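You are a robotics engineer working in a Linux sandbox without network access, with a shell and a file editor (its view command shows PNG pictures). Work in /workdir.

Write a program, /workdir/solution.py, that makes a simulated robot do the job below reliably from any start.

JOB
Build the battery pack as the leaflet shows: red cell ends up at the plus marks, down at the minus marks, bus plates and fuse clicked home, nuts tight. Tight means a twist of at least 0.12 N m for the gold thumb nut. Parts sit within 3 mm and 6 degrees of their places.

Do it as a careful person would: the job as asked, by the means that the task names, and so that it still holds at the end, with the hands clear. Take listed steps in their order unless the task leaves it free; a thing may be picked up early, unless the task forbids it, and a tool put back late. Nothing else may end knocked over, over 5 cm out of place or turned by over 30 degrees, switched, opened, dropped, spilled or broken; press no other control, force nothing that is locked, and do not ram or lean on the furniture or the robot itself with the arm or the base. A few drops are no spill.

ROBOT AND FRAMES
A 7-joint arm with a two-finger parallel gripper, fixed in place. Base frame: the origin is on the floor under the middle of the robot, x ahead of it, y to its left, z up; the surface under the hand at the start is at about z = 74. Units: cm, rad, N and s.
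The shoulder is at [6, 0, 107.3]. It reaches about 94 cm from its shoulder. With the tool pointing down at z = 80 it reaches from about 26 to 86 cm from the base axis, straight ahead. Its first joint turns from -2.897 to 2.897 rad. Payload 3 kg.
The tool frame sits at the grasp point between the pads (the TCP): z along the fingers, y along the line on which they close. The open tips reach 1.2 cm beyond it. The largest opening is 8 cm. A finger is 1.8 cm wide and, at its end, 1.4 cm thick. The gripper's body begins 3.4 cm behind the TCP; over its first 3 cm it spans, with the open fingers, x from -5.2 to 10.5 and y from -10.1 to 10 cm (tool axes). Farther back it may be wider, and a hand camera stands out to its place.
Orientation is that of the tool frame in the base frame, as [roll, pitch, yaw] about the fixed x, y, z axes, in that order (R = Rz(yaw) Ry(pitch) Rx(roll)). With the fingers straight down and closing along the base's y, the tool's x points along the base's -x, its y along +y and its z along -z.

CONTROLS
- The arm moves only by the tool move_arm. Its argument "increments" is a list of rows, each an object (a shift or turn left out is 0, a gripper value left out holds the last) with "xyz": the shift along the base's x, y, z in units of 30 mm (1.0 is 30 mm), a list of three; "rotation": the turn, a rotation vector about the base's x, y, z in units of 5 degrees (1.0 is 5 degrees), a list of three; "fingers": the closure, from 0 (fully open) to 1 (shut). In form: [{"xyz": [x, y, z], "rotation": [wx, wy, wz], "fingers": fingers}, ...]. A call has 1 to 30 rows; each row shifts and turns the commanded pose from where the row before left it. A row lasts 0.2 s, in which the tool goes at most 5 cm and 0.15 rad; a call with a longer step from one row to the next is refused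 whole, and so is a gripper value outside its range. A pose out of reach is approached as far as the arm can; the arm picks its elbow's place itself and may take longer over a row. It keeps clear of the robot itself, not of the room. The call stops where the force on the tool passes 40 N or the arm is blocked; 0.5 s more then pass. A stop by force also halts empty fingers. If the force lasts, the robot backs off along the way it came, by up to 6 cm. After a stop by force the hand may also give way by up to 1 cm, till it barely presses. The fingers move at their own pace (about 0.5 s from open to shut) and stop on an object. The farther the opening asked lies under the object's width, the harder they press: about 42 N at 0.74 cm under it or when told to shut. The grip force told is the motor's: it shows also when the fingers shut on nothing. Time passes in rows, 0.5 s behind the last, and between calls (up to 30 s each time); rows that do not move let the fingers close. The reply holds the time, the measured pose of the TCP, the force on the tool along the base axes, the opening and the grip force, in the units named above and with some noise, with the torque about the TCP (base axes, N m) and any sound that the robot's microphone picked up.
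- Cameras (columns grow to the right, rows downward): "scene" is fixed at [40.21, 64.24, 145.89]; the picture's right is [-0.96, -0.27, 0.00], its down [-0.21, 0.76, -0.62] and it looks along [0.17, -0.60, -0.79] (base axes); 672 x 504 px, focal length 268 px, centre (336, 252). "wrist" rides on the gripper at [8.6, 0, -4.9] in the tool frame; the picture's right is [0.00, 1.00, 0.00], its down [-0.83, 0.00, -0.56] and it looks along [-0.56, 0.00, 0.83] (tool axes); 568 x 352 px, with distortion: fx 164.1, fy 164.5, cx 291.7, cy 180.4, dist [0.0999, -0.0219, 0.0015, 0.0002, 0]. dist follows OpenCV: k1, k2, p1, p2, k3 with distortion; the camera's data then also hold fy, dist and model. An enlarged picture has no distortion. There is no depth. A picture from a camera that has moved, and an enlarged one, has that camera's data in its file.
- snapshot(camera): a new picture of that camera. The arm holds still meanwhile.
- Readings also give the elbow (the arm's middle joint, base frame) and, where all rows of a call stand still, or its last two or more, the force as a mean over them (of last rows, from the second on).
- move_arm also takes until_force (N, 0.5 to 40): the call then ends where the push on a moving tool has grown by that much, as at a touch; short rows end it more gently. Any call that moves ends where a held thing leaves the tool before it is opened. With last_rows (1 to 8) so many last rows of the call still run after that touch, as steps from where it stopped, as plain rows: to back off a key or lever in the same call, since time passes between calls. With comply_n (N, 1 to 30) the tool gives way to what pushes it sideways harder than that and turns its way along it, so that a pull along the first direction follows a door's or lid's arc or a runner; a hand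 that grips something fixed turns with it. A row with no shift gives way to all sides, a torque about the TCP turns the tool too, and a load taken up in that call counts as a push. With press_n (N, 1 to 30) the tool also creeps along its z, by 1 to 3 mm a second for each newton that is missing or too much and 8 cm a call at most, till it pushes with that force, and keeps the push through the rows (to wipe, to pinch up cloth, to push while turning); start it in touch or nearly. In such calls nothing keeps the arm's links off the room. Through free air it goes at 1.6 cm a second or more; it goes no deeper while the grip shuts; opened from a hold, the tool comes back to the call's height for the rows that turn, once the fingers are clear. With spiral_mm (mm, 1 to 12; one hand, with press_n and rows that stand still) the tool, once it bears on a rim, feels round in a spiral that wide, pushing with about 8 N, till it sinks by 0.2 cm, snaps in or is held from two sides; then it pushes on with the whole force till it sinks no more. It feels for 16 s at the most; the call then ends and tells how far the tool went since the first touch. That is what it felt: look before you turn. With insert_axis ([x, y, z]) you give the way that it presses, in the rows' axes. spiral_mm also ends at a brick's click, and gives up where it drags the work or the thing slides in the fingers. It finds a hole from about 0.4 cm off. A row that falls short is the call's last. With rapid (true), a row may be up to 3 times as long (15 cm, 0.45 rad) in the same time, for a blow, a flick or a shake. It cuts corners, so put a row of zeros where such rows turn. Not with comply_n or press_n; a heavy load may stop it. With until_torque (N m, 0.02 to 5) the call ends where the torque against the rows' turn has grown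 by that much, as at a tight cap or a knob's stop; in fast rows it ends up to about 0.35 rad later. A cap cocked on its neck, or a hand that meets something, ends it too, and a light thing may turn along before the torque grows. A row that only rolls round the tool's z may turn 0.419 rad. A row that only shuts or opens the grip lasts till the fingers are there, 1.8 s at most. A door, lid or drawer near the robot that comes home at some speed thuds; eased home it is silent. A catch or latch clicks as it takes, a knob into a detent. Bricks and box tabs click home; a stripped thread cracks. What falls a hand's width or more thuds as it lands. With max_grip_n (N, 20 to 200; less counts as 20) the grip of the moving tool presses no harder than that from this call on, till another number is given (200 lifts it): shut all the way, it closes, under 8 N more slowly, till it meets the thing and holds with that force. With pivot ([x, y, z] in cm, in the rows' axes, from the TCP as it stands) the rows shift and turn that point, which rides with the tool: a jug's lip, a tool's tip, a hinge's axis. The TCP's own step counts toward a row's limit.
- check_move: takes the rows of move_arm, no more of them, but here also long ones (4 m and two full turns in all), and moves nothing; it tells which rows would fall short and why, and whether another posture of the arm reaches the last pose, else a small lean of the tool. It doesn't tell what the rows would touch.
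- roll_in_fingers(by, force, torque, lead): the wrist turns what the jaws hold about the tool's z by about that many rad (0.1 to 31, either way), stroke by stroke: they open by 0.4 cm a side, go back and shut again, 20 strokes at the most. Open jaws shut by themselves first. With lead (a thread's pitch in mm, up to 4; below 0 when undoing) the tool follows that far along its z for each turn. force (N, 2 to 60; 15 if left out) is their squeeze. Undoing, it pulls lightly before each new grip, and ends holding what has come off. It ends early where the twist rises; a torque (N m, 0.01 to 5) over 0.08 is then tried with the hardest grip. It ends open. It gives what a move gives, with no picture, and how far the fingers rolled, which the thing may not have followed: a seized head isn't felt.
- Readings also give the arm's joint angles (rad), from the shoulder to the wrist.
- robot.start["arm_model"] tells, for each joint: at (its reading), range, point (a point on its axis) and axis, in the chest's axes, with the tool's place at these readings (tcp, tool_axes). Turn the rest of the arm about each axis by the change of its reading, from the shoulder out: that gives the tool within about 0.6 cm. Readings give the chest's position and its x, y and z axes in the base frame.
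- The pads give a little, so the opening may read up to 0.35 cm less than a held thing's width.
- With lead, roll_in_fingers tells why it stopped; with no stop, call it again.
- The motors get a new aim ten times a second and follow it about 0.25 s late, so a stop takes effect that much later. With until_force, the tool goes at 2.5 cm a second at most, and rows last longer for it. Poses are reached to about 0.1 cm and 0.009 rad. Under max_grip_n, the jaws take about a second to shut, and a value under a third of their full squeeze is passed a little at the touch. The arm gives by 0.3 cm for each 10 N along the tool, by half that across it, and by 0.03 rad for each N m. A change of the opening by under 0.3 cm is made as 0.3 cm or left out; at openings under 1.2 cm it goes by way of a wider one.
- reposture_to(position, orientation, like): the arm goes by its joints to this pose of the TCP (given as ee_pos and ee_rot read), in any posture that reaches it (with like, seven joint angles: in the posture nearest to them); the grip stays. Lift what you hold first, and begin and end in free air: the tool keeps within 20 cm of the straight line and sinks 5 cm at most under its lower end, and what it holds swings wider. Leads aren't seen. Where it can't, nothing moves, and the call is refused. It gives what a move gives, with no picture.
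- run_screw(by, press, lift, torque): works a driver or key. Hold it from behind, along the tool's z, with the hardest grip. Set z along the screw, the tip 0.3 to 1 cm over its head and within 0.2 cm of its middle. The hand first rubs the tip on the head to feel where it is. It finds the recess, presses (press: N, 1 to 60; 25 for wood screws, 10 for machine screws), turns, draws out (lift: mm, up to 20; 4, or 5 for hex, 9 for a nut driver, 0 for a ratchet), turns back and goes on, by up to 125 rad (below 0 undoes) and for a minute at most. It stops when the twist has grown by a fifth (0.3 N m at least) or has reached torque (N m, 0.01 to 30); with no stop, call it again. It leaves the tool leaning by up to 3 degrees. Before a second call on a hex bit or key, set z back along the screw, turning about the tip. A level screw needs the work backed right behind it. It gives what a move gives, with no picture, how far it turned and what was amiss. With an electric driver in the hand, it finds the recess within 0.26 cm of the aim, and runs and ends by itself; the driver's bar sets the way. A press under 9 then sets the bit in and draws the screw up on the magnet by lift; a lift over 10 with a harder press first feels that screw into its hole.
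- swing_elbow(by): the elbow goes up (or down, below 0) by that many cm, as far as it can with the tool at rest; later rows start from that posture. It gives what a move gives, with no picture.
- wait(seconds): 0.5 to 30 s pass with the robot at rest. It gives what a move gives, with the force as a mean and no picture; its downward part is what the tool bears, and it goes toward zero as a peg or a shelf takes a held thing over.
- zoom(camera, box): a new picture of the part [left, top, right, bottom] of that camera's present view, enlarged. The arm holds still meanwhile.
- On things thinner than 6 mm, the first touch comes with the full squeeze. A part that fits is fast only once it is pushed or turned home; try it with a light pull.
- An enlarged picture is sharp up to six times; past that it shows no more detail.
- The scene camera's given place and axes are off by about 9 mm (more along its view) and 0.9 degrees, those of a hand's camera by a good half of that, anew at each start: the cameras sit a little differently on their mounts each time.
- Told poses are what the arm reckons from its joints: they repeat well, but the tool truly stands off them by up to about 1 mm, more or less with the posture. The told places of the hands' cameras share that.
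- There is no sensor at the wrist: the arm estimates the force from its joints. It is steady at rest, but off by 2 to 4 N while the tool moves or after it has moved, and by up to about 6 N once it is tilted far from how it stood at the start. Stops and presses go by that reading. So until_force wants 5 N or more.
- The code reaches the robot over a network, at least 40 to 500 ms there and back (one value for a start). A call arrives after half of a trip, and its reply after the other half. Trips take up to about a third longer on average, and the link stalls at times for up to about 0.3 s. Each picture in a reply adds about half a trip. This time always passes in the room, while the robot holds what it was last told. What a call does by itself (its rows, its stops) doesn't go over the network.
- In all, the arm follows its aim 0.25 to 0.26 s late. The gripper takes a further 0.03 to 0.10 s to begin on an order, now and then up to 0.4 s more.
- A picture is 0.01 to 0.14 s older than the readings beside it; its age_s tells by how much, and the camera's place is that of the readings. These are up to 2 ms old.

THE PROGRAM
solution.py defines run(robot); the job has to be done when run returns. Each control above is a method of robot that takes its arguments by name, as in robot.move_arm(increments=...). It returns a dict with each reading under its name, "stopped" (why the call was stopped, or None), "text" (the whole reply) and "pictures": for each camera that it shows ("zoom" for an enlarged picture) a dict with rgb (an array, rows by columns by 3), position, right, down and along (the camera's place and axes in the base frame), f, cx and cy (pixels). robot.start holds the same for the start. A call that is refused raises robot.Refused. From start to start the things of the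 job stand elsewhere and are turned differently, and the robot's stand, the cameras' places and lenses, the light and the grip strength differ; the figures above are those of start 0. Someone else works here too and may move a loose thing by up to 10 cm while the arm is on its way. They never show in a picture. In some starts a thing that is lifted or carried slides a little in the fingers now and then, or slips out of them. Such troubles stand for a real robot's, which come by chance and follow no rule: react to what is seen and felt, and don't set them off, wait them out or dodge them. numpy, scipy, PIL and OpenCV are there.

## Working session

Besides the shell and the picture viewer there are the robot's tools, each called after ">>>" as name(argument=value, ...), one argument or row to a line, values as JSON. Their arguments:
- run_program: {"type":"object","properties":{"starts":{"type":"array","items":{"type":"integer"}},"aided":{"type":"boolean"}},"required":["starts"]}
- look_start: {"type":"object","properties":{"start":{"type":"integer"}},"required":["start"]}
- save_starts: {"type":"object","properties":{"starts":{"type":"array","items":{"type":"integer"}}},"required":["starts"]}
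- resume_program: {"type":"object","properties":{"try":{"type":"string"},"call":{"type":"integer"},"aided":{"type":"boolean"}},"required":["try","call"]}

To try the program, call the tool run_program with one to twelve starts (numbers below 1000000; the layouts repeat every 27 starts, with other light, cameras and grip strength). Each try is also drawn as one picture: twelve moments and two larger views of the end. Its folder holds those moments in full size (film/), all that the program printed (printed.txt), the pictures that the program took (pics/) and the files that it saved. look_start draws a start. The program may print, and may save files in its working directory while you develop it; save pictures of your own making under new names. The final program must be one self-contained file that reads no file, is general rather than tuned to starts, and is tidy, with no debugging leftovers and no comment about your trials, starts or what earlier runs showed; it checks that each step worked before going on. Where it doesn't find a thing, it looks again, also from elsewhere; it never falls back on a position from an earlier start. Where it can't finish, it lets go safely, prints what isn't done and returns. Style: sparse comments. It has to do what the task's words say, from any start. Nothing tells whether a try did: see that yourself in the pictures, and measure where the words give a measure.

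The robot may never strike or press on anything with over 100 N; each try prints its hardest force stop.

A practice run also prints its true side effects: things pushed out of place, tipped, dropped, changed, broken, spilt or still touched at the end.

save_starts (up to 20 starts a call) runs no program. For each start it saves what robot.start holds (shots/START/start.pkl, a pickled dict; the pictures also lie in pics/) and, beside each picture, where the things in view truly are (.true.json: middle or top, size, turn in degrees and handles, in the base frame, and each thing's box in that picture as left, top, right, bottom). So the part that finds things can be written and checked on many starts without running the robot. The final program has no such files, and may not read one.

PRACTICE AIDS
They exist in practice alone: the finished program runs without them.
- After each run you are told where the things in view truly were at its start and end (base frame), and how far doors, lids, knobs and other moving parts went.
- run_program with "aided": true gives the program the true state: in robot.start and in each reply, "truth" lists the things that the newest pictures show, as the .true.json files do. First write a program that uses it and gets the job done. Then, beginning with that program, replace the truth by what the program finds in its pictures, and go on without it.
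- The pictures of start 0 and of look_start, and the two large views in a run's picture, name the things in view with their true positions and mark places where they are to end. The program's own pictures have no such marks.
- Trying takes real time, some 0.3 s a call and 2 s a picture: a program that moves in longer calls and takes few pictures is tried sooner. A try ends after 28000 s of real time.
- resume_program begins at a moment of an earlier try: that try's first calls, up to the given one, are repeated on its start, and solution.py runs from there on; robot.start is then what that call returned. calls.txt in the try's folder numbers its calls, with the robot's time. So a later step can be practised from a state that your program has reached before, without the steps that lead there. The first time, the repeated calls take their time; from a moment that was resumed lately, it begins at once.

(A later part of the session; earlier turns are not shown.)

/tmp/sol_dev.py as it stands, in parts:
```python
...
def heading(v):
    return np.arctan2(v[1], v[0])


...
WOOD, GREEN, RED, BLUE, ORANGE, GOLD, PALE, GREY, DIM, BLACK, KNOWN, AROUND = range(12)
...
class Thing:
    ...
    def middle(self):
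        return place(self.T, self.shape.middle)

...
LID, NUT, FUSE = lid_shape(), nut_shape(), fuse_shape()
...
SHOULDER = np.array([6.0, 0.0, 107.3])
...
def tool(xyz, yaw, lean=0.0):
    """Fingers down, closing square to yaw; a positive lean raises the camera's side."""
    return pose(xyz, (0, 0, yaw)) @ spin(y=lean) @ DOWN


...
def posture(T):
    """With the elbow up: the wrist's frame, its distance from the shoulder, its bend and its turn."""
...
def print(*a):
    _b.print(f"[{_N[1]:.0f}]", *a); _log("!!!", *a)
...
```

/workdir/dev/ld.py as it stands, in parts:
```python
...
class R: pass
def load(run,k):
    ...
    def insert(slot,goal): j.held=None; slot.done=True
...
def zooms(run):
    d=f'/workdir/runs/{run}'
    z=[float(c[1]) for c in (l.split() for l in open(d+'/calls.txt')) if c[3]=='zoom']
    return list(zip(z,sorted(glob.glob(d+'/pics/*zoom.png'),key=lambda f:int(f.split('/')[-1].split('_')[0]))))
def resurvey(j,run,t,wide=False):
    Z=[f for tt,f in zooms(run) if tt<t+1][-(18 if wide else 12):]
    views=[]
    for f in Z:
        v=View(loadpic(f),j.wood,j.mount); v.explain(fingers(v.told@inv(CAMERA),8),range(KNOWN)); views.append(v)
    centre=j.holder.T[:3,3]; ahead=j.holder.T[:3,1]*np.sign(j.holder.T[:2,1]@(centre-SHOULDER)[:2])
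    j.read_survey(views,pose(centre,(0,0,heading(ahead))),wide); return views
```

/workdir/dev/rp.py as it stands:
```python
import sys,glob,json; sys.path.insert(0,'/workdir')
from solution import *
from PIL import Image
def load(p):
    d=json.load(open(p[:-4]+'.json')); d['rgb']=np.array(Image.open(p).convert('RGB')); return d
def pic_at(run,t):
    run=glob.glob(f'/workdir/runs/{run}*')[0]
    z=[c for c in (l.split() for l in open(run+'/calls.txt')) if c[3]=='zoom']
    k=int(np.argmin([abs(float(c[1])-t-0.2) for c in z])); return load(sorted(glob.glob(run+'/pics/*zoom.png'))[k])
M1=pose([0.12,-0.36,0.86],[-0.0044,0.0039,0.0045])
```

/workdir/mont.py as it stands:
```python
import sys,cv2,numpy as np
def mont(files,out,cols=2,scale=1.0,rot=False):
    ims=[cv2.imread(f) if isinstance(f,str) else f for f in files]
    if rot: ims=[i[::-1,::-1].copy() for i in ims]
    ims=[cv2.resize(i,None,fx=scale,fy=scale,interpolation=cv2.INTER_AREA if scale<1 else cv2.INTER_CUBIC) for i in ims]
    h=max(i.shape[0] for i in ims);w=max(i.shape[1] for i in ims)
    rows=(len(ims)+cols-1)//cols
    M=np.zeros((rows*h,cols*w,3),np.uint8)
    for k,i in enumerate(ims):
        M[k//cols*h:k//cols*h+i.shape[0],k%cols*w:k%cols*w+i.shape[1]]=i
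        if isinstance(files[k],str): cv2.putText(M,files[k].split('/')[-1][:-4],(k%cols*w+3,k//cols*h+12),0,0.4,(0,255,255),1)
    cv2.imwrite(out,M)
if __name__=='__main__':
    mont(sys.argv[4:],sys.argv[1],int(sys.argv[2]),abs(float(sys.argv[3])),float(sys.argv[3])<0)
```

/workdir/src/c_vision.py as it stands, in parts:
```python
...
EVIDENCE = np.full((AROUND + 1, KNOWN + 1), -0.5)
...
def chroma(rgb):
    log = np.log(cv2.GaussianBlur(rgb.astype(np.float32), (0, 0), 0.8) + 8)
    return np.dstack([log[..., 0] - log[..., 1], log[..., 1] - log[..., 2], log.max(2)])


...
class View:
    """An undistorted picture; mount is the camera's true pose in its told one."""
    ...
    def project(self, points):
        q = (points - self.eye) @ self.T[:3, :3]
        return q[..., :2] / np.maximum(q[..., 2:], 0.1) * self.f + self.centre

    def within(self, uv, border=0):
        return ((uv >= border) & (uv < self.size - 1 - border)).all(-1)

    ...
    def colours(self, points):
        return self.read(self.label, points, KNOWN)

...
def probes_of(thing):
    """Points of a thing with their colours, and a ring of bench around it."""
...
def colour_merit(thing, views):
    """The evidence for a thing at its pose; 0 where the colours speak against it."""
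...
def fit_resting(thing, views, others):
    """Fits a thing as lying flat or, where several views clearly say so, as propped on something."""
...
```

```bash
cd /workdir; grep -n "slot 14 " -A70 runs/034_start47/log.txt | cut -c1-260
```

```text
152:[1083] slot 14 fuse [0.9, 0.4, 0.1, 2.0, -0.0, 0.8, 0.2] t 1082.6
153-[1089] relook d073 fuse [72.77, 46.57, 74.48] yaw 179.3 tilt 90.0 d [-0.04, 0.1, 0.0] sup 0.78 col 0.57
154-[1089] plan cost 3.1/9.0 w 2.86 open 4.2 [71.4, 46.6, 75.9] turn 144 lean 40 -> [40.0, 51.2, 86.7] turn -12 lean -50
155-[1097] near d074 fuse [72.7, 46.51, 74.48] yaw 179.6 tilt 90.0 d [-0.07, -0.06, 0.0] sup 0.63 col 1.00
156-[1102] held d075 d [-0.04, 0.08, -0.03] [-0.0, 0.0, 0.0] sup 0.68
157-[1110] held d076 d [0.01, -0.15, 0.01] [-0.1, 0.0, 0.2] sup 0.75
158-   [1114] z 88.58 w 2.83 F [1.3, -1.8, 1.7] ['out of reach, approached as far as the arm can: row 7 (row 7: joint 6 at its end (1 is at the shoulder); short by 0.5 cm and 0.0 rad)']
159-   [1120] z 88.3 w 2.83 F [1.4, -1.1, 1.6] ['out of reach, approached as far as the arm can: row 1 (row 1: joint 6 at its end (1 is at the shoulder); short by 0.4 cm and 0.017 rad)']
160-[1124] blocked 1.65
161-   [1137] z 87.29 w 2.83 F [1.5, -1.9, 4.8] ['out of reach, approached as far as the arm can: row 3 (row 3: joint 6 at its end (1 is at the shoulder); short by 0.0 cm and 0.0 rad)']
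162-   [1138] z 87.26 w 2.83 F [1.9, -1.7, 4.7] ['out of reach, approached as far as the arm can: row 1 (row 1: joint 6 at its end (1 is at the shoulder); short by 0.3 cm and 0.0 rad)']
163-[1142] held d077 d [0.0, 0.03, 0.0] [0.1, -0.0, -0.1] sup 0.69
164-   [1147] z 88.42 w 2.83 F [0.9, -0.3, 1.6] ['out of reach, approached as far as the arm can: row 1 (row 1: joint 6 at its end (1 is at the shoulder); short by 0.6 cm and 0.0 rad)']
165-   [1151] z 87.85 w 2.83 F [1.6, -0.8, 2.4] ['out of reach, approached as far as the arm can: row 3 (row 3: joint 6 at its end (1 is at the shoulder); short by 0.4 cm and 0.0 rad)']
166-[1152] blocked 2.82
167-   [1165] z 87.48 w 2.83 F [-0.2, -3.3, 3.4] ['out of reach, approached as far as the arm can: row 3 (row 3: joint 6 at its end (1 is at the shoulder); short by 0.0 cm and 0.0 rad)']
168-   [1166] z 87.48 w 2.83 F [-0.3, -3.3, 3.3] ['out of reach, approached as far as the arm can: row 1 (row 1: joint 6 at its end (1 is at the shoulder); short by 0.3 cm and 0.0 rad)']
169-!!! fuse: the fuse does not go in
170-   [1177] z 75.85 w 2.83 F [-2.7, 0.7, 0.9] ['touch']
171-[1188] pack d [-0.01, 0.0, 0.0] 0.11 sup 0.87
172-[1188] part d078 [-0.0, 0.0, 0.16] sup 0.27 tilt 0.1 False
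173-[1192] pack d [0.04, -0.01, 0.0] 0.08 sup 0.90
174-[1192] part d079 [-0.18, 0.14, 1.25] sup 0.55 tilt 22.4 False
175-[1198] pack d [-0.02, 0.02, 0.0] -0.29 sup 0.94
176-[1198] part d080 [0.04, -0.0, 0.21] sup 0.53 tilt 5.7 False
177-   [ reposture [0.965, -0.302, 0.019, 2.374, 0.012, 1.066, -0.01] lowest elbow 112.5
178-[1242] survey d081 holder [41.7, 51.49, 74.04] yaw -45.4 tilt 0.0 mount [-0.62, 0.37, 0.36] ['jig', 'tray', 'fuse stand', 'leaflet'] ['fuse[49.4, 26.1, 74.5]t90']
179-[1251] relook d082 fuse [49.57, 25.88, 74.48] yaw 119.3 tilt 90.0 d [0.01, 0.1, 0.0] sup 0.76 col 0.00
180-!!! fuse: the fuse is no longer where it was seen
181-[1312] survey d083 holder [41.7, 51.49, 74.04] yaw -45.4 tilt 0.0 mount [-0.62, 0.37, 0.36] ['jig', 'tray', 'fuse stand', 'leaflet'] []
182-[1380] survey d084 holder [41.7, 51.49, 74.04] yaw -45.4 tilt 0.0 mount [-0.62, 0.37, 0.36] ['jig', 'tray', 'fuse stand', 'leaflet', 'leaflet'] []
183-!!! fuse: no fuse in sight
184-[1431] survey d085 holder [41.7, 51.49, 74.04] yaw -45.4 tilt 0.0 mount [-0.62, 0.37, 0.36] ['jig', 'tray', 'fuse stand', 'leaflet'] ['fuse[49.4, 26.1, 74.5]t90']
185-[1440] relook d086 fuse [49.55, 25.85, 74.48] yaw 121.1 tilt 90.0 d [-0.01, 0.08, 0.0] sup 0.74 col 0.00
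186-!!! fuse: the fuse is no longer where it was seen
187-[1482] survey d087 holder [41.7, 51.49, 74.04] yaw -45.4 tilt 0.0 mount [-0.62, 0.37, 0.36] ['jig', 'tray', 'fuse stand', 'leaflet'] ['fuse[49.4, 26.1, 74.5]t90']
188-[1492] relook d088 fuse [49.55, 25.85, 74.48] yaw 120.4 tilt 90.0 d [-0.01, 0.08, 0.0] sup 0.73 col 0.00
189-!!! fuse: the fuse is no longer where it was seen
190-   [ reposture [0.515, -0.3, 0.01, 2.374, 0.002, 1.065, -0.005] lowest elbow 112.5
191-[1557] survey d089 holder [41.7, 51.49, 74.04] yaw -45.4 tilt 0.0 mount [-0.62, 0.37, 0.36] ['jig', 'tray', 'fuse stand', 'leaflet', 'leaflet'] ['fuse[49.4, 26.2, 74.5]t90']
192-[1568] relook d090 fuse [49.55, 25.85, 74.48] yaw 121.2 tilt 90.0 d [-0.03, 0.02, 0.0] sup 0.74 col 0.00
193-!!! fuse: the fuse is no longer where it was seen
194-[1610] survey d091 holder [41.7, 51.49, 74.04] yaw -45.4 tilt 0.0 mount [-0.62, 0.37, 0.36] ['jig', 'tray', 'fuse stand', 'leaflet'] ['fuse[49.3, 26.1, 74.5]t90']
195-[1620] relook d092 fuse [49.58, 25.85, 74.48] yaw 119.8 tilt 90.0 d [0.03, 0.09, 0.0] sup 0.75 col 0.00
196-!!! fuse: the fuse is no longer where it was seen
197-[1662] survey d093 holder [41.7, 51.49, 74.04] yaw -45.4 tilt 0.0 mount [-0.62, 0.37, 0.36] ['jig', 'tray', 'fuse stand', 'leaflet'] ['fuse[49.4, 26.1, 74.5]t90']
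198-[1672] relook d094 fuse [49.57, 25.85, 74.48] yaw 121.2 tilt 90.0 d [-0.02, 0.09, 0.0] sup 0.76 col 0.00
199-!!! fuse: the fuse is no longer where it was seen
200-   [ reposture [0.513, -0.297, 0.01, 2.368, 0.003, 1.073, -0.002] lowest elbow 112.5
201-[1737] survey d095 holder [41.7, 51.49, 74.04] yaw -45.4 tilt 0.0 mount [-0.62, 0.37, 0.36] ['jig', 'tray', 'fuse stand', 'leaflet', 'leaflet'] []
202-[1816] survey d096 holder [41.7, 51.49, 74.04] yaw -45.4 tilt 0.0 mount [-0.62, 0.37, 0.36] ['jig', 'tray', 'fuse stand', 'leaflet', 'leaflet'] []
203-!!! fuse: no fuse in sight
204-!!! Not done: fuse
```

```bash
cd /workdir; ls runs/034_start45 | grep -v "^d0\|state"; ls runs/034_start45/film; python3 mont.py /tmp/m.png 3 0.8 runs/034_start47/d073* runs/034_start47/d074* runs/034_start47/d075* runs/034_start47/d082* runs/034_start47/d086* runs/034_start47/d076*
```

```text
calls.txt
film
film.png
log.txt
pics
printed.txt
solution.py
00_0s.png
01_42s.png
02_78s.png
03_168s.png
04_241s.png
05_349s.png
06_491s.png
07_677s.png
08_904s.png
09_1149s.png
10_1387s.png
11_1581s.png
```

View /tmp/m.png

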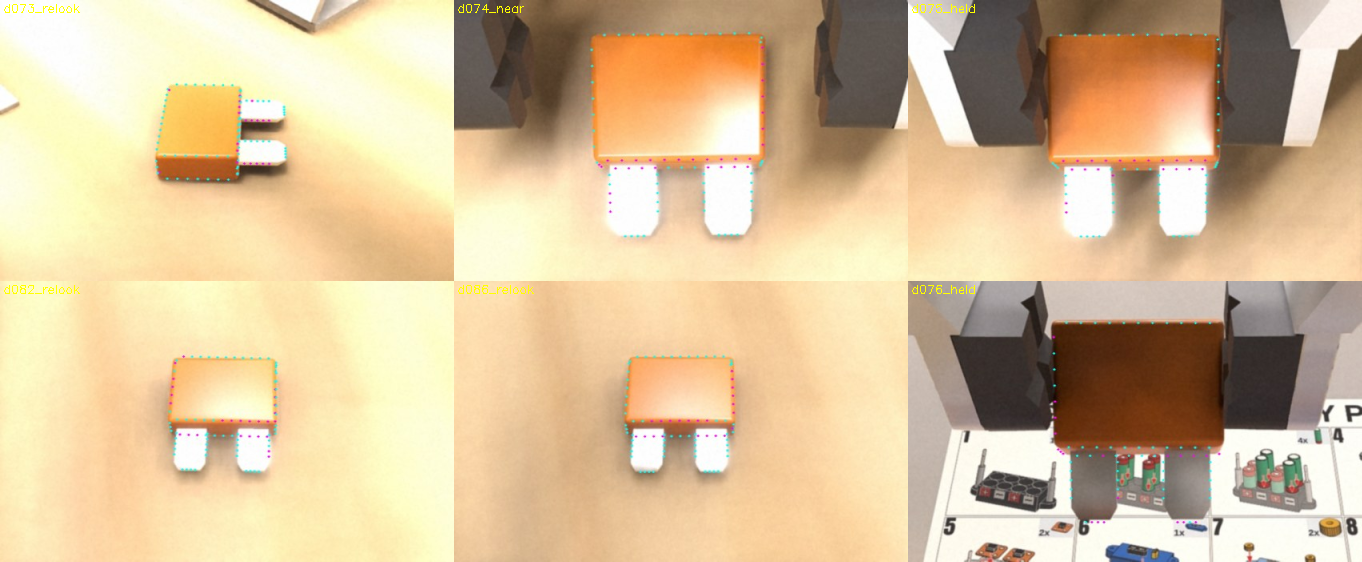

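View /workdir/runs/034_start45/film.png

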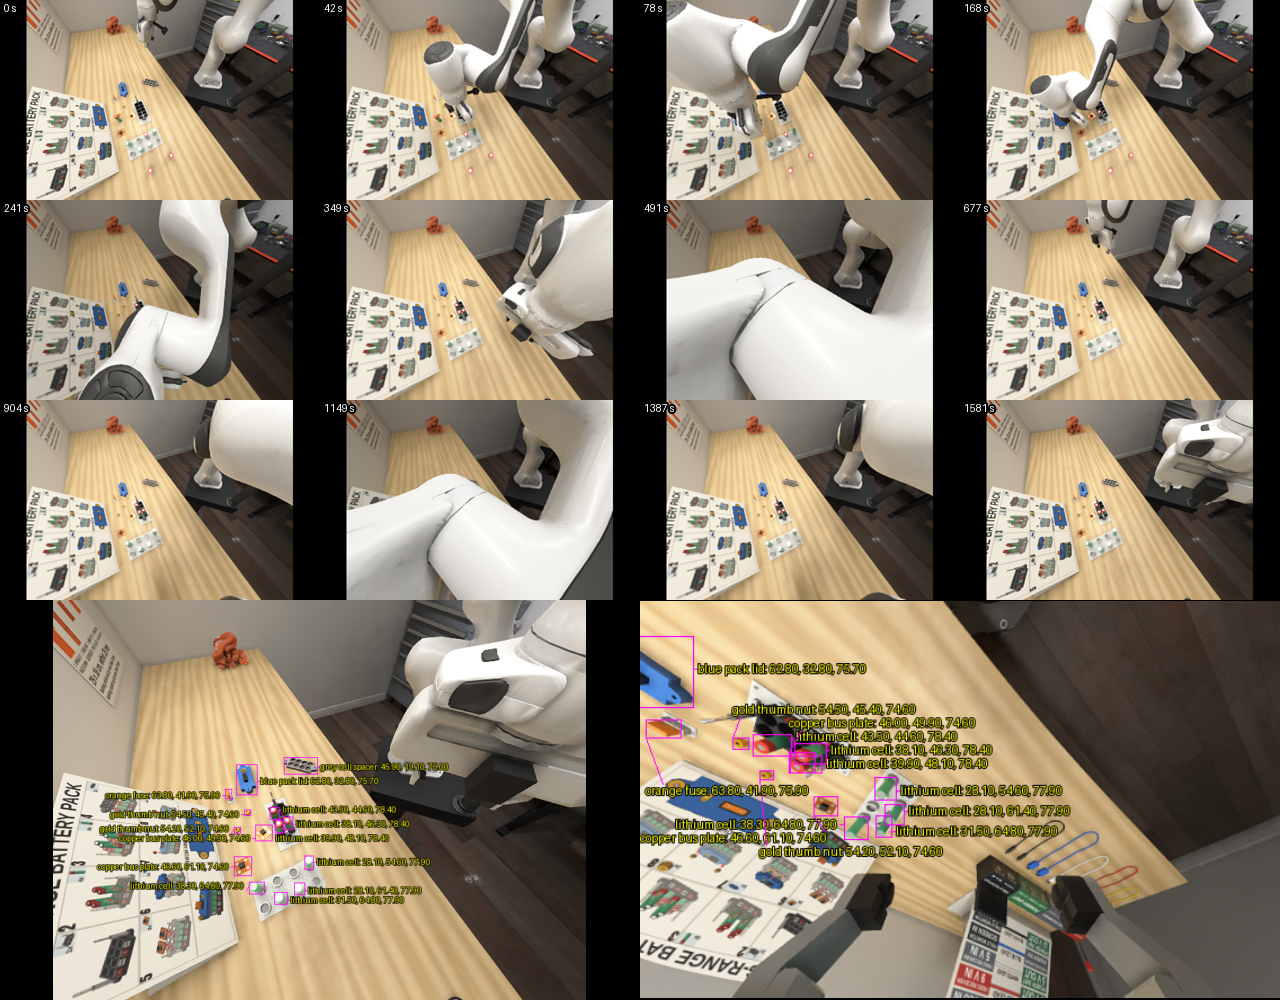

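```bash
cd /workdir; python3 - <<'E'
import cv2
im=cv2.imread('/workdir/runs/034_start45/d024_survey.jpg'); print(im.shape)
cv2.imwrite('/tmp/m.png',cv2.resize(im,None,fx=0.7,fy=0.7,interpolation=cv2.INTER_AREA))
E
awk '$2>250 && $2<263' runs/034_start45/calls.txt
```

```text
(1755, 2272, 3)
163 251.7 s move_arm
164 251.8 s zoom
165 252.4 s check_move
166 255.3 s move_arm
167 256.6 s move_arm
168 257.5 s move_arm
169 258.7 s move_arm
170 258.9 s check_move
171 262.0 s move_arm
172 262.1 s zoom
```

View /tmp/m.png

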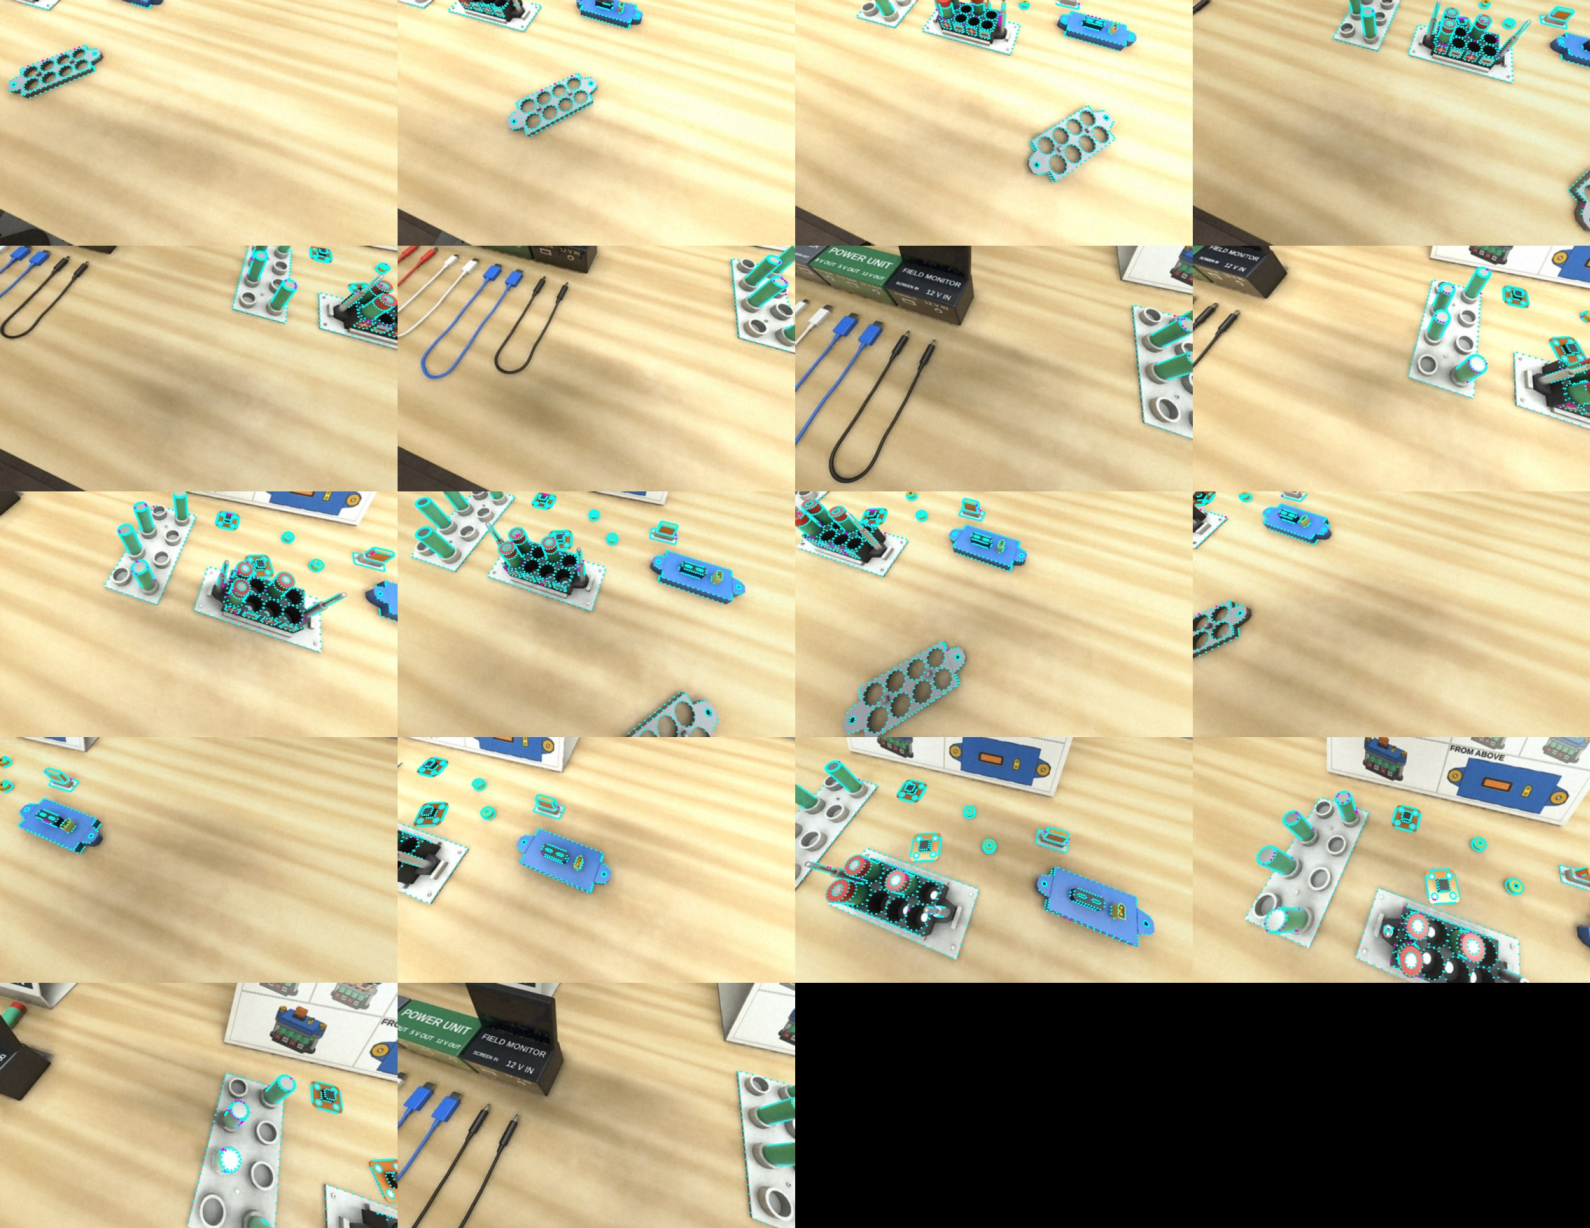

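```bash
cd /workdir; grep -l "at its end" runs/0{1[5-9],2,3}*/log.txt | tr '\n' ' '; echo; grep -h "at its end" runs/0{1[5-9],2,3}*/log.txt | grep -o "joint [0-9] at" | sort | uniq -c
echo relook col0; for f in runs/0{18,19,2,3}*/log.txt; do grep -H "relook.*col 0.00" $f | sed -E 's/runs\///; s/\/log.txt:/ /; s/\[[-0-9., ]*\] yaw.*tilt [0-9.]*//'; done | cut -c1-120
cd dev; cat > t_x.py <<'E'
import sys; sys.path.insert(0,'/workdir/dev')
from ld import *
import re
print=S._b.print
rows=[]
for f in sorted(glob.glob('/workdir/runs/0[123]*/log.txt')):
    run=f.split('/')[-2]
    if run<'015': continue
    for l in open(f):
        for m in re.finditer(r'(\[[-\d., ]+\]) turn (-?\d+) lean (-?\d+)',l) if ' plan ' in l else ():
            p=np.array(eval(m.group(1))); turn,lean=np.radians([int(m.group(2)),int(m.group(3))])
            T=tool(p,heading(p[:2]-SHOULDER[:2])+turn,lean); W,st,bend,tn=posture(T)
            rows.append((round(bend,2),round(st,1),run,m.group(0)))
rows=sorted(set(rows))
for r in rows[:14]+rows[-14:]: print(*r)
print(pickle.load(open('/workdir/shots/0/start.pkl','rb'))['arm_model'])
E
python3 t_x.py
```

```text
runs/015_start2/log.txt runs/015_start3/log.txt runs/016_start0/log.txt runs/016_start5/log.txt runs/028_start18/log.txt runs/034_start45/log.txt runs/034_start47/log.txt 
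      6 joint 1 at
      2 joint 3 at
     10 joint 6 at
relook col0
018_start12 [505] relook d049 bus plate  d [-0.19, -0.15, 0.0] sup 0.01 col 0.00
018_start33 [527] relook d049 bus plate  d [0.0, 0.0, 0.0] sup 0.00 col 0.00
019_start35 [837] relook d082 lid  d [-0.99, -0.89, 0.0] sup 0.17 col 0.00
020_start28 [925] relook d070 nut  d [0.0, 0.0, 0.0] sup 0.00 col 0.00
020_start37 [1047] relook d076 fuse  d [0.0, 0.0, 0.0] sup 0.00 col 0.00
020_start38 [539] relook d047 bus plate  d [-0.02, 0.03, 0.0] sup 0.86 col 0.00
022_start64 [473] relook d049 spacer  d [0.64, -0.94, 0.0] sup 0.00 col 0.00
022_start65 [1259] relook d082 fuse  d [0.0, 0.0, 0.0] sup 0.00 col 0.00
024_start55 [1502] relook d053 lid  d [0.0, 0.42, 0.0] sup 0.46 col 0.00
024_start55 [1949] relook d060 lid  d [0.23, -0.12, 0.0] sup 0.44 col 0.00
024_start55 [2044] relook d062 lid  d [-0.44, 0.36, 0.0] sup 0.44 col 0.00
028_start18 [1648] relook d073 fuse  d [-0.05, -0.34, 0.0] sup 0.32 col 0.00
028_start18 [1976] relook d084 fuse  d [0.0, -0.16, 0.0] sup 0.24 col 0.00
028_start18 [2098] relook d088 fuse  d [-0.43, -0.15, 0.0] sup 0.34 col 0.00
029_start18 [585] relook d064 nut  d [0.0, 0.0, 0.0] sup 0.00 col 0.00
031_start26 [717] relook d073 bus plate  d [0.0, 0.0, 0.0] sup 0.00 col 0.00
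032_start26 [672] relook d064 bus plate  d [0.0, 0.0, 0.0] sup 0.00 col 0.00
032_start51 [505] relook d044 spacer  d [0.22, 1.06, 0.0] sup 0.28 col 0.00
034_start46 [521] relook d054 bus plate  d [0.0, 0.0, 0.0] sup 0.00 col 0.00
034_start47 [1251] relook d082 fuse  d [0.01, 0.1, 0.0] sup 0.76 col 0.00
034_start47 [1440] relook d086 fuse  d [-0.01, 0.08, 0.0] sup 0.74 col 0.00
034_start47 [1492] relook d088 fuse  d [-0.01, 0.08, 0.0] sup 0.73 col 0.00
034_start47 [1568] relook d090 fuse  d [-0.03, 0.02, 0.0] sup 0.74 col 0.00
034_start47 [1620] relook d092 fuse  d [0.03, 0.09, 0.0] sup 0.75 col 0.00
034_start47 [1672] relook d094 fuse  d [-0.02, 0.09, 0.0] sup 0.76 col 0.00
-1.2 32.8 015_start1 [54.7, 8.1, 87.0] turn -10 lean -61
-1.17 32.4 016_start5 [25.4, 37.3, 75.7] turn 162 lean 47
-1.12 34.1 016_start0 [54.7, 13.0, 87.1] turn -15 lean -60
-1.05 38.5 016_start5 [40.2, 44.4, 87.0] turn -8 lean -61
-1.05 40.1 015_start3 [36.7, 48.0, 86.7] turn 167 lean 62
-0.69 41.3 016_start9 [33.2, 51.5, 87.1] turn -18 lean -51
-0.64 43.4 034_start47 [40.0, 51.2, 86.7] turn -12 lean -50
-0.6 45.2 017_start8 [69.7, 7.9, 87.0] turn -7 lean -50
-0.59 34.7 017_start8 [53.5, 0.7, 75.7] turn -1 lean -29
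-0.56 42.3 020_start37 [43.7, 47.7, 86.6] turn -8 lean -46
-0.55 36.3 017_start8 [55.4, 0.8, 75.7] turn -1 lean -29
-0.54 36.4 016_start8 [55.5, 0.7, 75.7] turn -1 lean -29
-0.54 36.4 017_start8 [55.5, 0.8, 75.7] turn -1 lean -29
-0.53 37.6 016_start5 [40.2, 44.4, 87.1] turn -7 lean -42
1.78 69.2 022_start64 [45.5, 49.7, 86.6] turn 172 lean -38
1.78 69.3 017_start13 [45.6, 49.7, 86.6] turn 173 lean -38
1.78 69.3 018_start40 [45.6, 49.7, 86.6] turn 173 lean -38
1.8 69.8 034_start42 [42.0, 53.2, 86.7] turn 168 lean -38
1.81 69.8 034_start43 [42.1, 53.2, 86.8] turn 168 lean -38
1.96 64.7 017_start29 [57.1, 3.0, 87.1] turn 176 lean -60
1.96 65.0 020_start28 [57.1, 7.9, 87.0] turn 170 lean -60
1.96 65.0 022_start55 [57.1, 7.8, 87.0] turn 170 lean -60
1.97 65.6 034_start41 [57.0, 12.9, 87.0] turn 165 lean -60
1.97 65.6 034_start44 [57.0, 12.8, 87.0] turn 165 lean -60
1.98 65.7 025_start54 [57.1, 13.0, 87.0] turn 165 lean -60
1.99 70.0 022_start39 [34.8, 53.2, 87.0] turn 163 lean -50
2.0 66.7 020_start38 [57.2, 17.9, 87.1] turn 160 lean -60
2.0 70.2 018_start12 [35.0, 53.3, 87.1] turn 163 lean -50
{'at': [0.03875, -0.4283, 0.01047, 2.52218, 0.00419, 1.04755, 0.04398], 'range': [[-2.86234, 2.86234], [-1.72788, 1.72788], [-2.86234, 2.86234], [0.10472, 3.03687], [-2.86234, 2.86234], [-0.57596, 3.12414], [-3.64774, 2.07694]], 'point': [[6.0, 0.0, 0.0], [6.0, 0.0, 0.0], [-7.11, -0.51, 28.75], [0.38, -0.13, 32.17], [37.73, 1.62, 20.13], [37.73, 1.62, 20.13], [46.52, 2.02, 9.43]], 'axis': [[0.0, 0.0, 1.0], [-0.0387, 0.9993, 0.0], [-0.4149, -0.0161, 0.9097], [-0.0483, 0.9988, -0.0044], [0.8653, 0.0397, -0.4997], [-0.0462, 0.9989, -0.0007], [0.0, -0.0007, -1.0]], 'slides': [False, False, False, False, False, False, False], 'tcp': [46.52, 2.01, -0.57], 'tool_axes': [[-1.0, -0.0022, 0.0],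 [-0.0022, 1.0, -0.0007], [0.0, -0.0007, -1.0]]}
```

```bash
cd /workdir/dev; cat > t_x.py <<'E'
import sys; sys.path.insert(0,'/workdir/dev')
from ld import *
print=S._b.print
run='034_start47'
j=load(run,14)
pal=np.array([(200,170,120),(0,200,0),(255,0,0),(0,0,255),(255,120,0),(255,220,0),(255,190,200),(150,150,150),(90,90,110),(0,0,0),(255,255,255)],np.uint8)
out=[]
for t,n in ((1242,12),(1312,12),(1380,18)):
  Z=[f for tt,f in zooms(run) if tt<t+1][-n:]
  for f in Z:
    p=loadpic(f); v=View(p,j.wood,j.mount); c0=np.array([49.3,26.3,74.9])
    uv=v.project(c0)
    if v.within(uv,30):
        u,w=uv.astype(int); c=chroma(p['rgb'])-j.wood
        ray=c0-v.eye
        print(t,f[-14:],uv.round(),'angle',np.degrees(np.arccos(-ray[2]/norm(ray))).round(),p['rgb'][w,u],c[w,u].round(2))
        out.append(cv2.resize(np.vstack([p['rgb'][w-30:w+30,u-30:u+30],pal[v.label[w-30:w+30,u-30:u+30]]]),None,fx=2,fy=2,interpolation=cv2.INTER_NEAREST))
print(j.wood)
cv2.imwrite('/tmp/m.png',np.hstack(out)[:,:,::-1])
E
python3 t_x.py
```

```text
1242 s/671_zoom.png [328. 213.] angle 23.0 [254 251 162] [-0.14  0.17  0.  ]
1242 s/674_zoom.png [152. 213.] angle 33.0 [255 237 153] [-0.08  0.17  0.01]
1242 s/689_zoom.png [109.  68.] angle 27.0 [253 235 156] [-0.07  0.13  0.  ]
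1242 s/692_zoom.png [339.  66.] angle 9.0 [255 176  94] [0.2  0.34 0.01]
1312 s/747_zoom.png [365.  88.] angle 13.0 [255 185 107] [0.17 0.28 0.  ]
1312 s/750_zoom.png [530. 157.] angle 41.0 [255 178  88] [0.2  0.41 0.  ]
1380 s/772_zoom.png [454. 256.] angle 43.0 [255 228 142] [-0.04  0.19  0.01]
1380 s/776_zoom.png [315. 215.] angle 23.0 [254 225 151] [-0.03  0.13  0.01]
1380 s/779_zoom.png [144. 163.] angle 28.0 [255 230 159] [-0.05  0.11  0.01]
1380 s/803_zoom.png [363.  89.] angle 13.0 [254 180 103] [0.18 0.27 0.  ]
1380 s/806_zoom.png [531. 154.] angle 41.0 [255 206 104] [0.06 0.39 0.01]
[0.14690614 0.2510376  5.563723  ]
```

View /tmp/m.png

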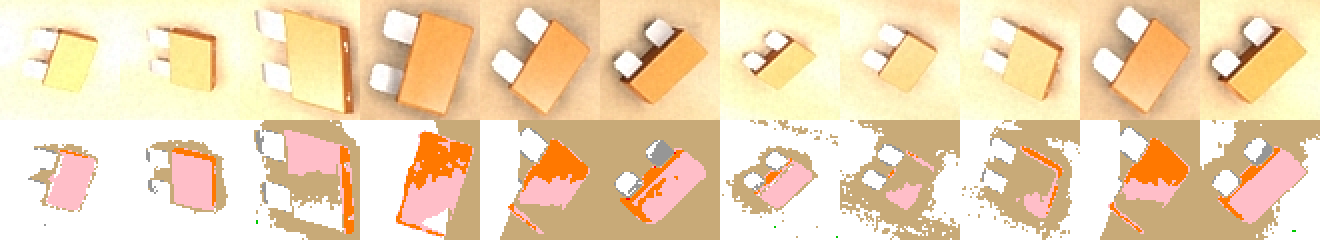

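```bash
cd /workdir/dev; cat > t_x.py <<'E'
import sys; sys.path.insert(0,'/workdir/dev')
from ld import *
print=S._b.print
run='034_start47'
oc=S.candidates
def cand(shape,*a):
    r=oc(shape,*a)
    if shape is FUSE:
        for t,near in r:
            if norm(t.middle[:2]-(49.3,26.3))<3:
                P,C=probes_of(t); says=np.array([EVIDENCE[C,v.colours(P)] for v in near]); body=says[:,C!=AROUND]
                m=colour_merit(t,near)
                print('  cand',t.middle.round(1),round(np.degrees(heading(t.T[:2,2]))),len(near),'hits',(body>0).sum(),'fresh',(body!=0).sum(),'wood',(body<-1).sum(),'merit',round(m,2), round(fit_resting(t,near,[])[1],2) if m else '')
    return r
S.candidates=cand
for t,w in ((1312,0),(1380,1),(1737,1)):
    j=load(run,14); print(t); resurvey(j,run,t,w); print([(x.shape.name,x.middle.round(1).tolist()) for x in j.loose],flush=True)
E
python3 t_x.py | head -70
```

```text
1312
  cand [49.4 26.5 74.5] -144 3 hits 38 fresh 70 wood 19 merit 0.0 
  cand [49.1 26.4 74.5] 24 3 hits 40 fresh 73 wood 18 merit 0.4 0.58
  cand [49.4 26.3 74.5] 117 3 hits 54 fresh 66 wood 11 merit 1.07 0.94
  cand [49.4 26.3 74.5] 122 3 hits 50 fresh 63 wood 11 merit 1.01 0.94
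  cand [49.3 26.5 74.5] -144 3 hits 40 fresh 72 wood 21 merit 0.0 
  cand [49.1 26.1 74.5] 52 3 hits 42 fresh 68 wood 21 merit 0.0 
  cand [49.4 26.3 74.5] 115 3 hits 54 fresh 66 wood 11 merit 1.03 0.94
  cand [49.4 26.3 74.5] 122 3 hits 50 fresh 63 wood 11 merit 1.0 0.95
  cand [50.  25.3 75.9] 0 3 hits 33 fresh 40 wood 4 merit 0.64 0.45
  cand [49.1 25.6 75.9] 0 3 hits 37 fresh 57 wood 10 merit 0.32 0.56
  cand [50.4 25.6 75.9] 0 3 hits 30 fresh 45 wood 6 merit 0.34 0.54
  cand [50.9 25.3 75.9] 0 3 hits 26 fresh 36 wood 8 merit 0.31 0.47
  cand [49.1 26.  75.9] 0 3 hits 35 fresh 66 wood 17 merit 0.0 
  cand [48.6 26.  75.9] 0 3 hits 30 fresh 58 wood 18 merit 0.0 
  cand [49.3 26.5 74.5] -146 3 hits 40 fresh 73 wood 20 merit 0.0 
  cand [49.1 26.4 74.5] 27 3 hits 40 fresh 72 wood 18 merit 0.42 0.59
  cand [49.4 26.3 74.5] 117 3 hits 54 fresh 66 wood 11 merit 1.06 0.95
  cand [49.4 26.3 74.5] 122 3 hits 50 fresh 63 wood 11 merit 1.0 0.94
  cand [49.4 26.4 74.5] -141 3 hits 38 fresh 66 wood 19 merit 0.0 
  cand [49.1 26.4 74.5] 25 3 hits 40 fresh 73 wood 18 merit 0.4 0.57
  cand [49.4 26.3 74.5] 118 3 hits 54 fresh 66 wood 10 merit 1.09 0.95
  cand [49.4 26.3 74.5] 122 3 hits 50 fresh 63 wood 11 merit 1.0 0.94
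  cand [49.9 25.8 75.9] 0 3 hits 40 fresh 54 wood 5 merit 0.57 0.48
  cand [50.2 25.4 75.9] 0 3 hits 31 fresh 47 wood 7 merit 0.32 0.49
  cand [50.3 25.6 75.9] 0 3 hits 31 fresh 44 wood 5 merit 0.41 0.55
  cand [51.  25.3 75.9] 0 3 hits 24 fresh 35 wood 8 merit 0.24 0.31
  cand [49.1 26.  75.9] 0 3 hits 35 fresh 66 wood 17 merit 0.0 
  cand [48.6 26.  75.9] 0 3 hits 31 fresh 59 wood 19 merit 0.0 
  cand [49.4 26.4 74.5] -141 3 hits 38 fresh 67 wood 20 merit 0.0 
  cand [49.1 26.1 74.5] 52 3 hits 42 fresh 67 wood 20 merit 0.0 
  cand [49.4 26.3 74.5] 114 3 hits 55 fresh 68 wood 12 merit 1.02 0.96
  cand [49.4 26.3 74.5] 122 3 hits 53 fresh 68 wood 13 merit 0.97 0.94
  cand [49.4 26.4 74.5] -141 3 hits 38 fresh 66 wood 19 merit 0.0 
  cand [49.1 26.4 74.5] 24 3 hits 39 fresh 71 wood 16 merit 0.44 0.52
  cand [49.4 26.3 74.5] 118 3 hits 53 fresh 66 wood 11 merit 1.03 0.95
  cand [49.4 26.3 74.5] 122 3 hits 50 fresh 63 wood 11 merit 1.0 0.94
  cand [49.9 25.8 75.9] 0 3 hits 39 fresh 53 wood 4 merit 0.58 0.49
  cand [50.  25.6 75.9] 0 3 hits 40 fresh 54 wood 10 merit 0.47 0.62
  cand [50.3 25.6 75.9] 0 3 hits 31 fresh 44 wood 5 merit 0.41 0.54
  cand [50.9 25.3 75.9] 0 3 hits 26 fresh 36 wood 8 merit 0.31 0.47
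  cand [49.1 26.  75.9] 0 3 hits 35 fresh 66 wood 17 merit 0.0 
  cand [48.6 26.2 75.9] 0 3 hits 28 fresh 61 wood 17 merit 0.0 
[('fuse', [49.3, 26.2, 74.5])]
1380
  cand [48.6 27.3 74.5] -55 6 hits 91 fresh 159 wood 66 merit 0.0 
  cand [48.6 27.3 74.5] -56 6 hits 94 fresh 161 wood 65 merit 0.0 
  cand [49.3 26.2 74.5] 124 6 hits 91 fresh 135 wood 42 merit 0.0 
  cand [49.3 26.3 74.5] 124 6 hits 92 fresh 136 wood 42 merit 0.0 
  cand [47.9 26.8 74.5] -63 5 hits 64 fresh 116 wood 51 merit 0.0 
  cand [48.6 27.3 74.5] -55 5 hits 85 fresh 136 wood 49 merit 0.0 
  cand [48.5 26.6 74.5] 70 5 hits 69 fresh 127 wood 58 merit 0.0 
  cand [48.2 27.6 74.5] -135 5 hits 44 fresh 103 wood 42 merit 0.0 
  cand [50.  24.6 75.9] 0 6 hits 45 fresh 79 wood 25 merit 0.0 
  cand [50.6 24.6 75.9] 0 6 hits 42 fresh 73 wood 23 merit 0.0 
  cand [50.  25.2 75.9] 0 6 hits 57 fresh 101 wood 38 merit 0.0 
  cand [49.7 25.2 75.9] 0 6 hits 52 fresh 109 wood 39 merit 0.0 
  cand [48.6 27.3 74.5] -55 6 hits 92 fresh 159 wood 65 merit 0.0 
  cand [48.6 27.3 74.5] -55 6 hits 92 fresh 159 wood 66 merit 0.0 
  cand [49.3 26.3 74.5] 123 6 hits 92 fresh 136 wood 43 merit 0.0 
  cand [49.3 26.3 74.5] 123 6 hits 92 fresh 136 wood 43 merit 0.0 
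  cand [48.6 27.3 74.5] -55 5 hits 86 fresh 136 wood 49 merit 0.0 
  cand [48.6 27.3 74.5] -55 5 hits 85 fresh 135 wood 48 merit 0.0 
  cand [48.6 26.6 74.5] 67 5 hits 73 fresh 132 wood 58 merit 0.0 
  cand [48.7 26.8 74.5] 128 5 hits 60 fresh 123 wood 54 merit 0.0 
  cand [50.  24.6 75.9] 0 6 hits 44 fresh 78 wood 25 merit 0.0 
  cand [50.6 24.6 75.9] 0 6 hits 42 fresh 73 wood 24 merit 0.0 
  cand [50.1 25.2 75.9] 0 6 hits 55 fresh 97 wood 39 merit 0.0 
  cand [50.1 25.6 75.9] 0 6 hits 56 fresh 106 wood 37 merit 0.0 
  cand [48.6 27.3 74.5] -56 6 hits 93 fresh 160 wood 66 merit 0.0 Traceback (most recent call last):
  File "/workdir/dev/t_x.py", line 17, in <module>
    j=load(run,14); print(t); resurvey(j,run,t,w); print([(x.shape.name,x.middle.round(1).tolist()) for x in j.loose],flush=True)
                                                   ~~~~~^^^^^^^^^^^^^^^^^^^^^^^^^^^^^^^^^^^^^^^^^^^^^^^^^^^^^^^^^^^^^^^^^^^^^^^^^
BrokenPipeError: [Errno 32] Broken pipe
```

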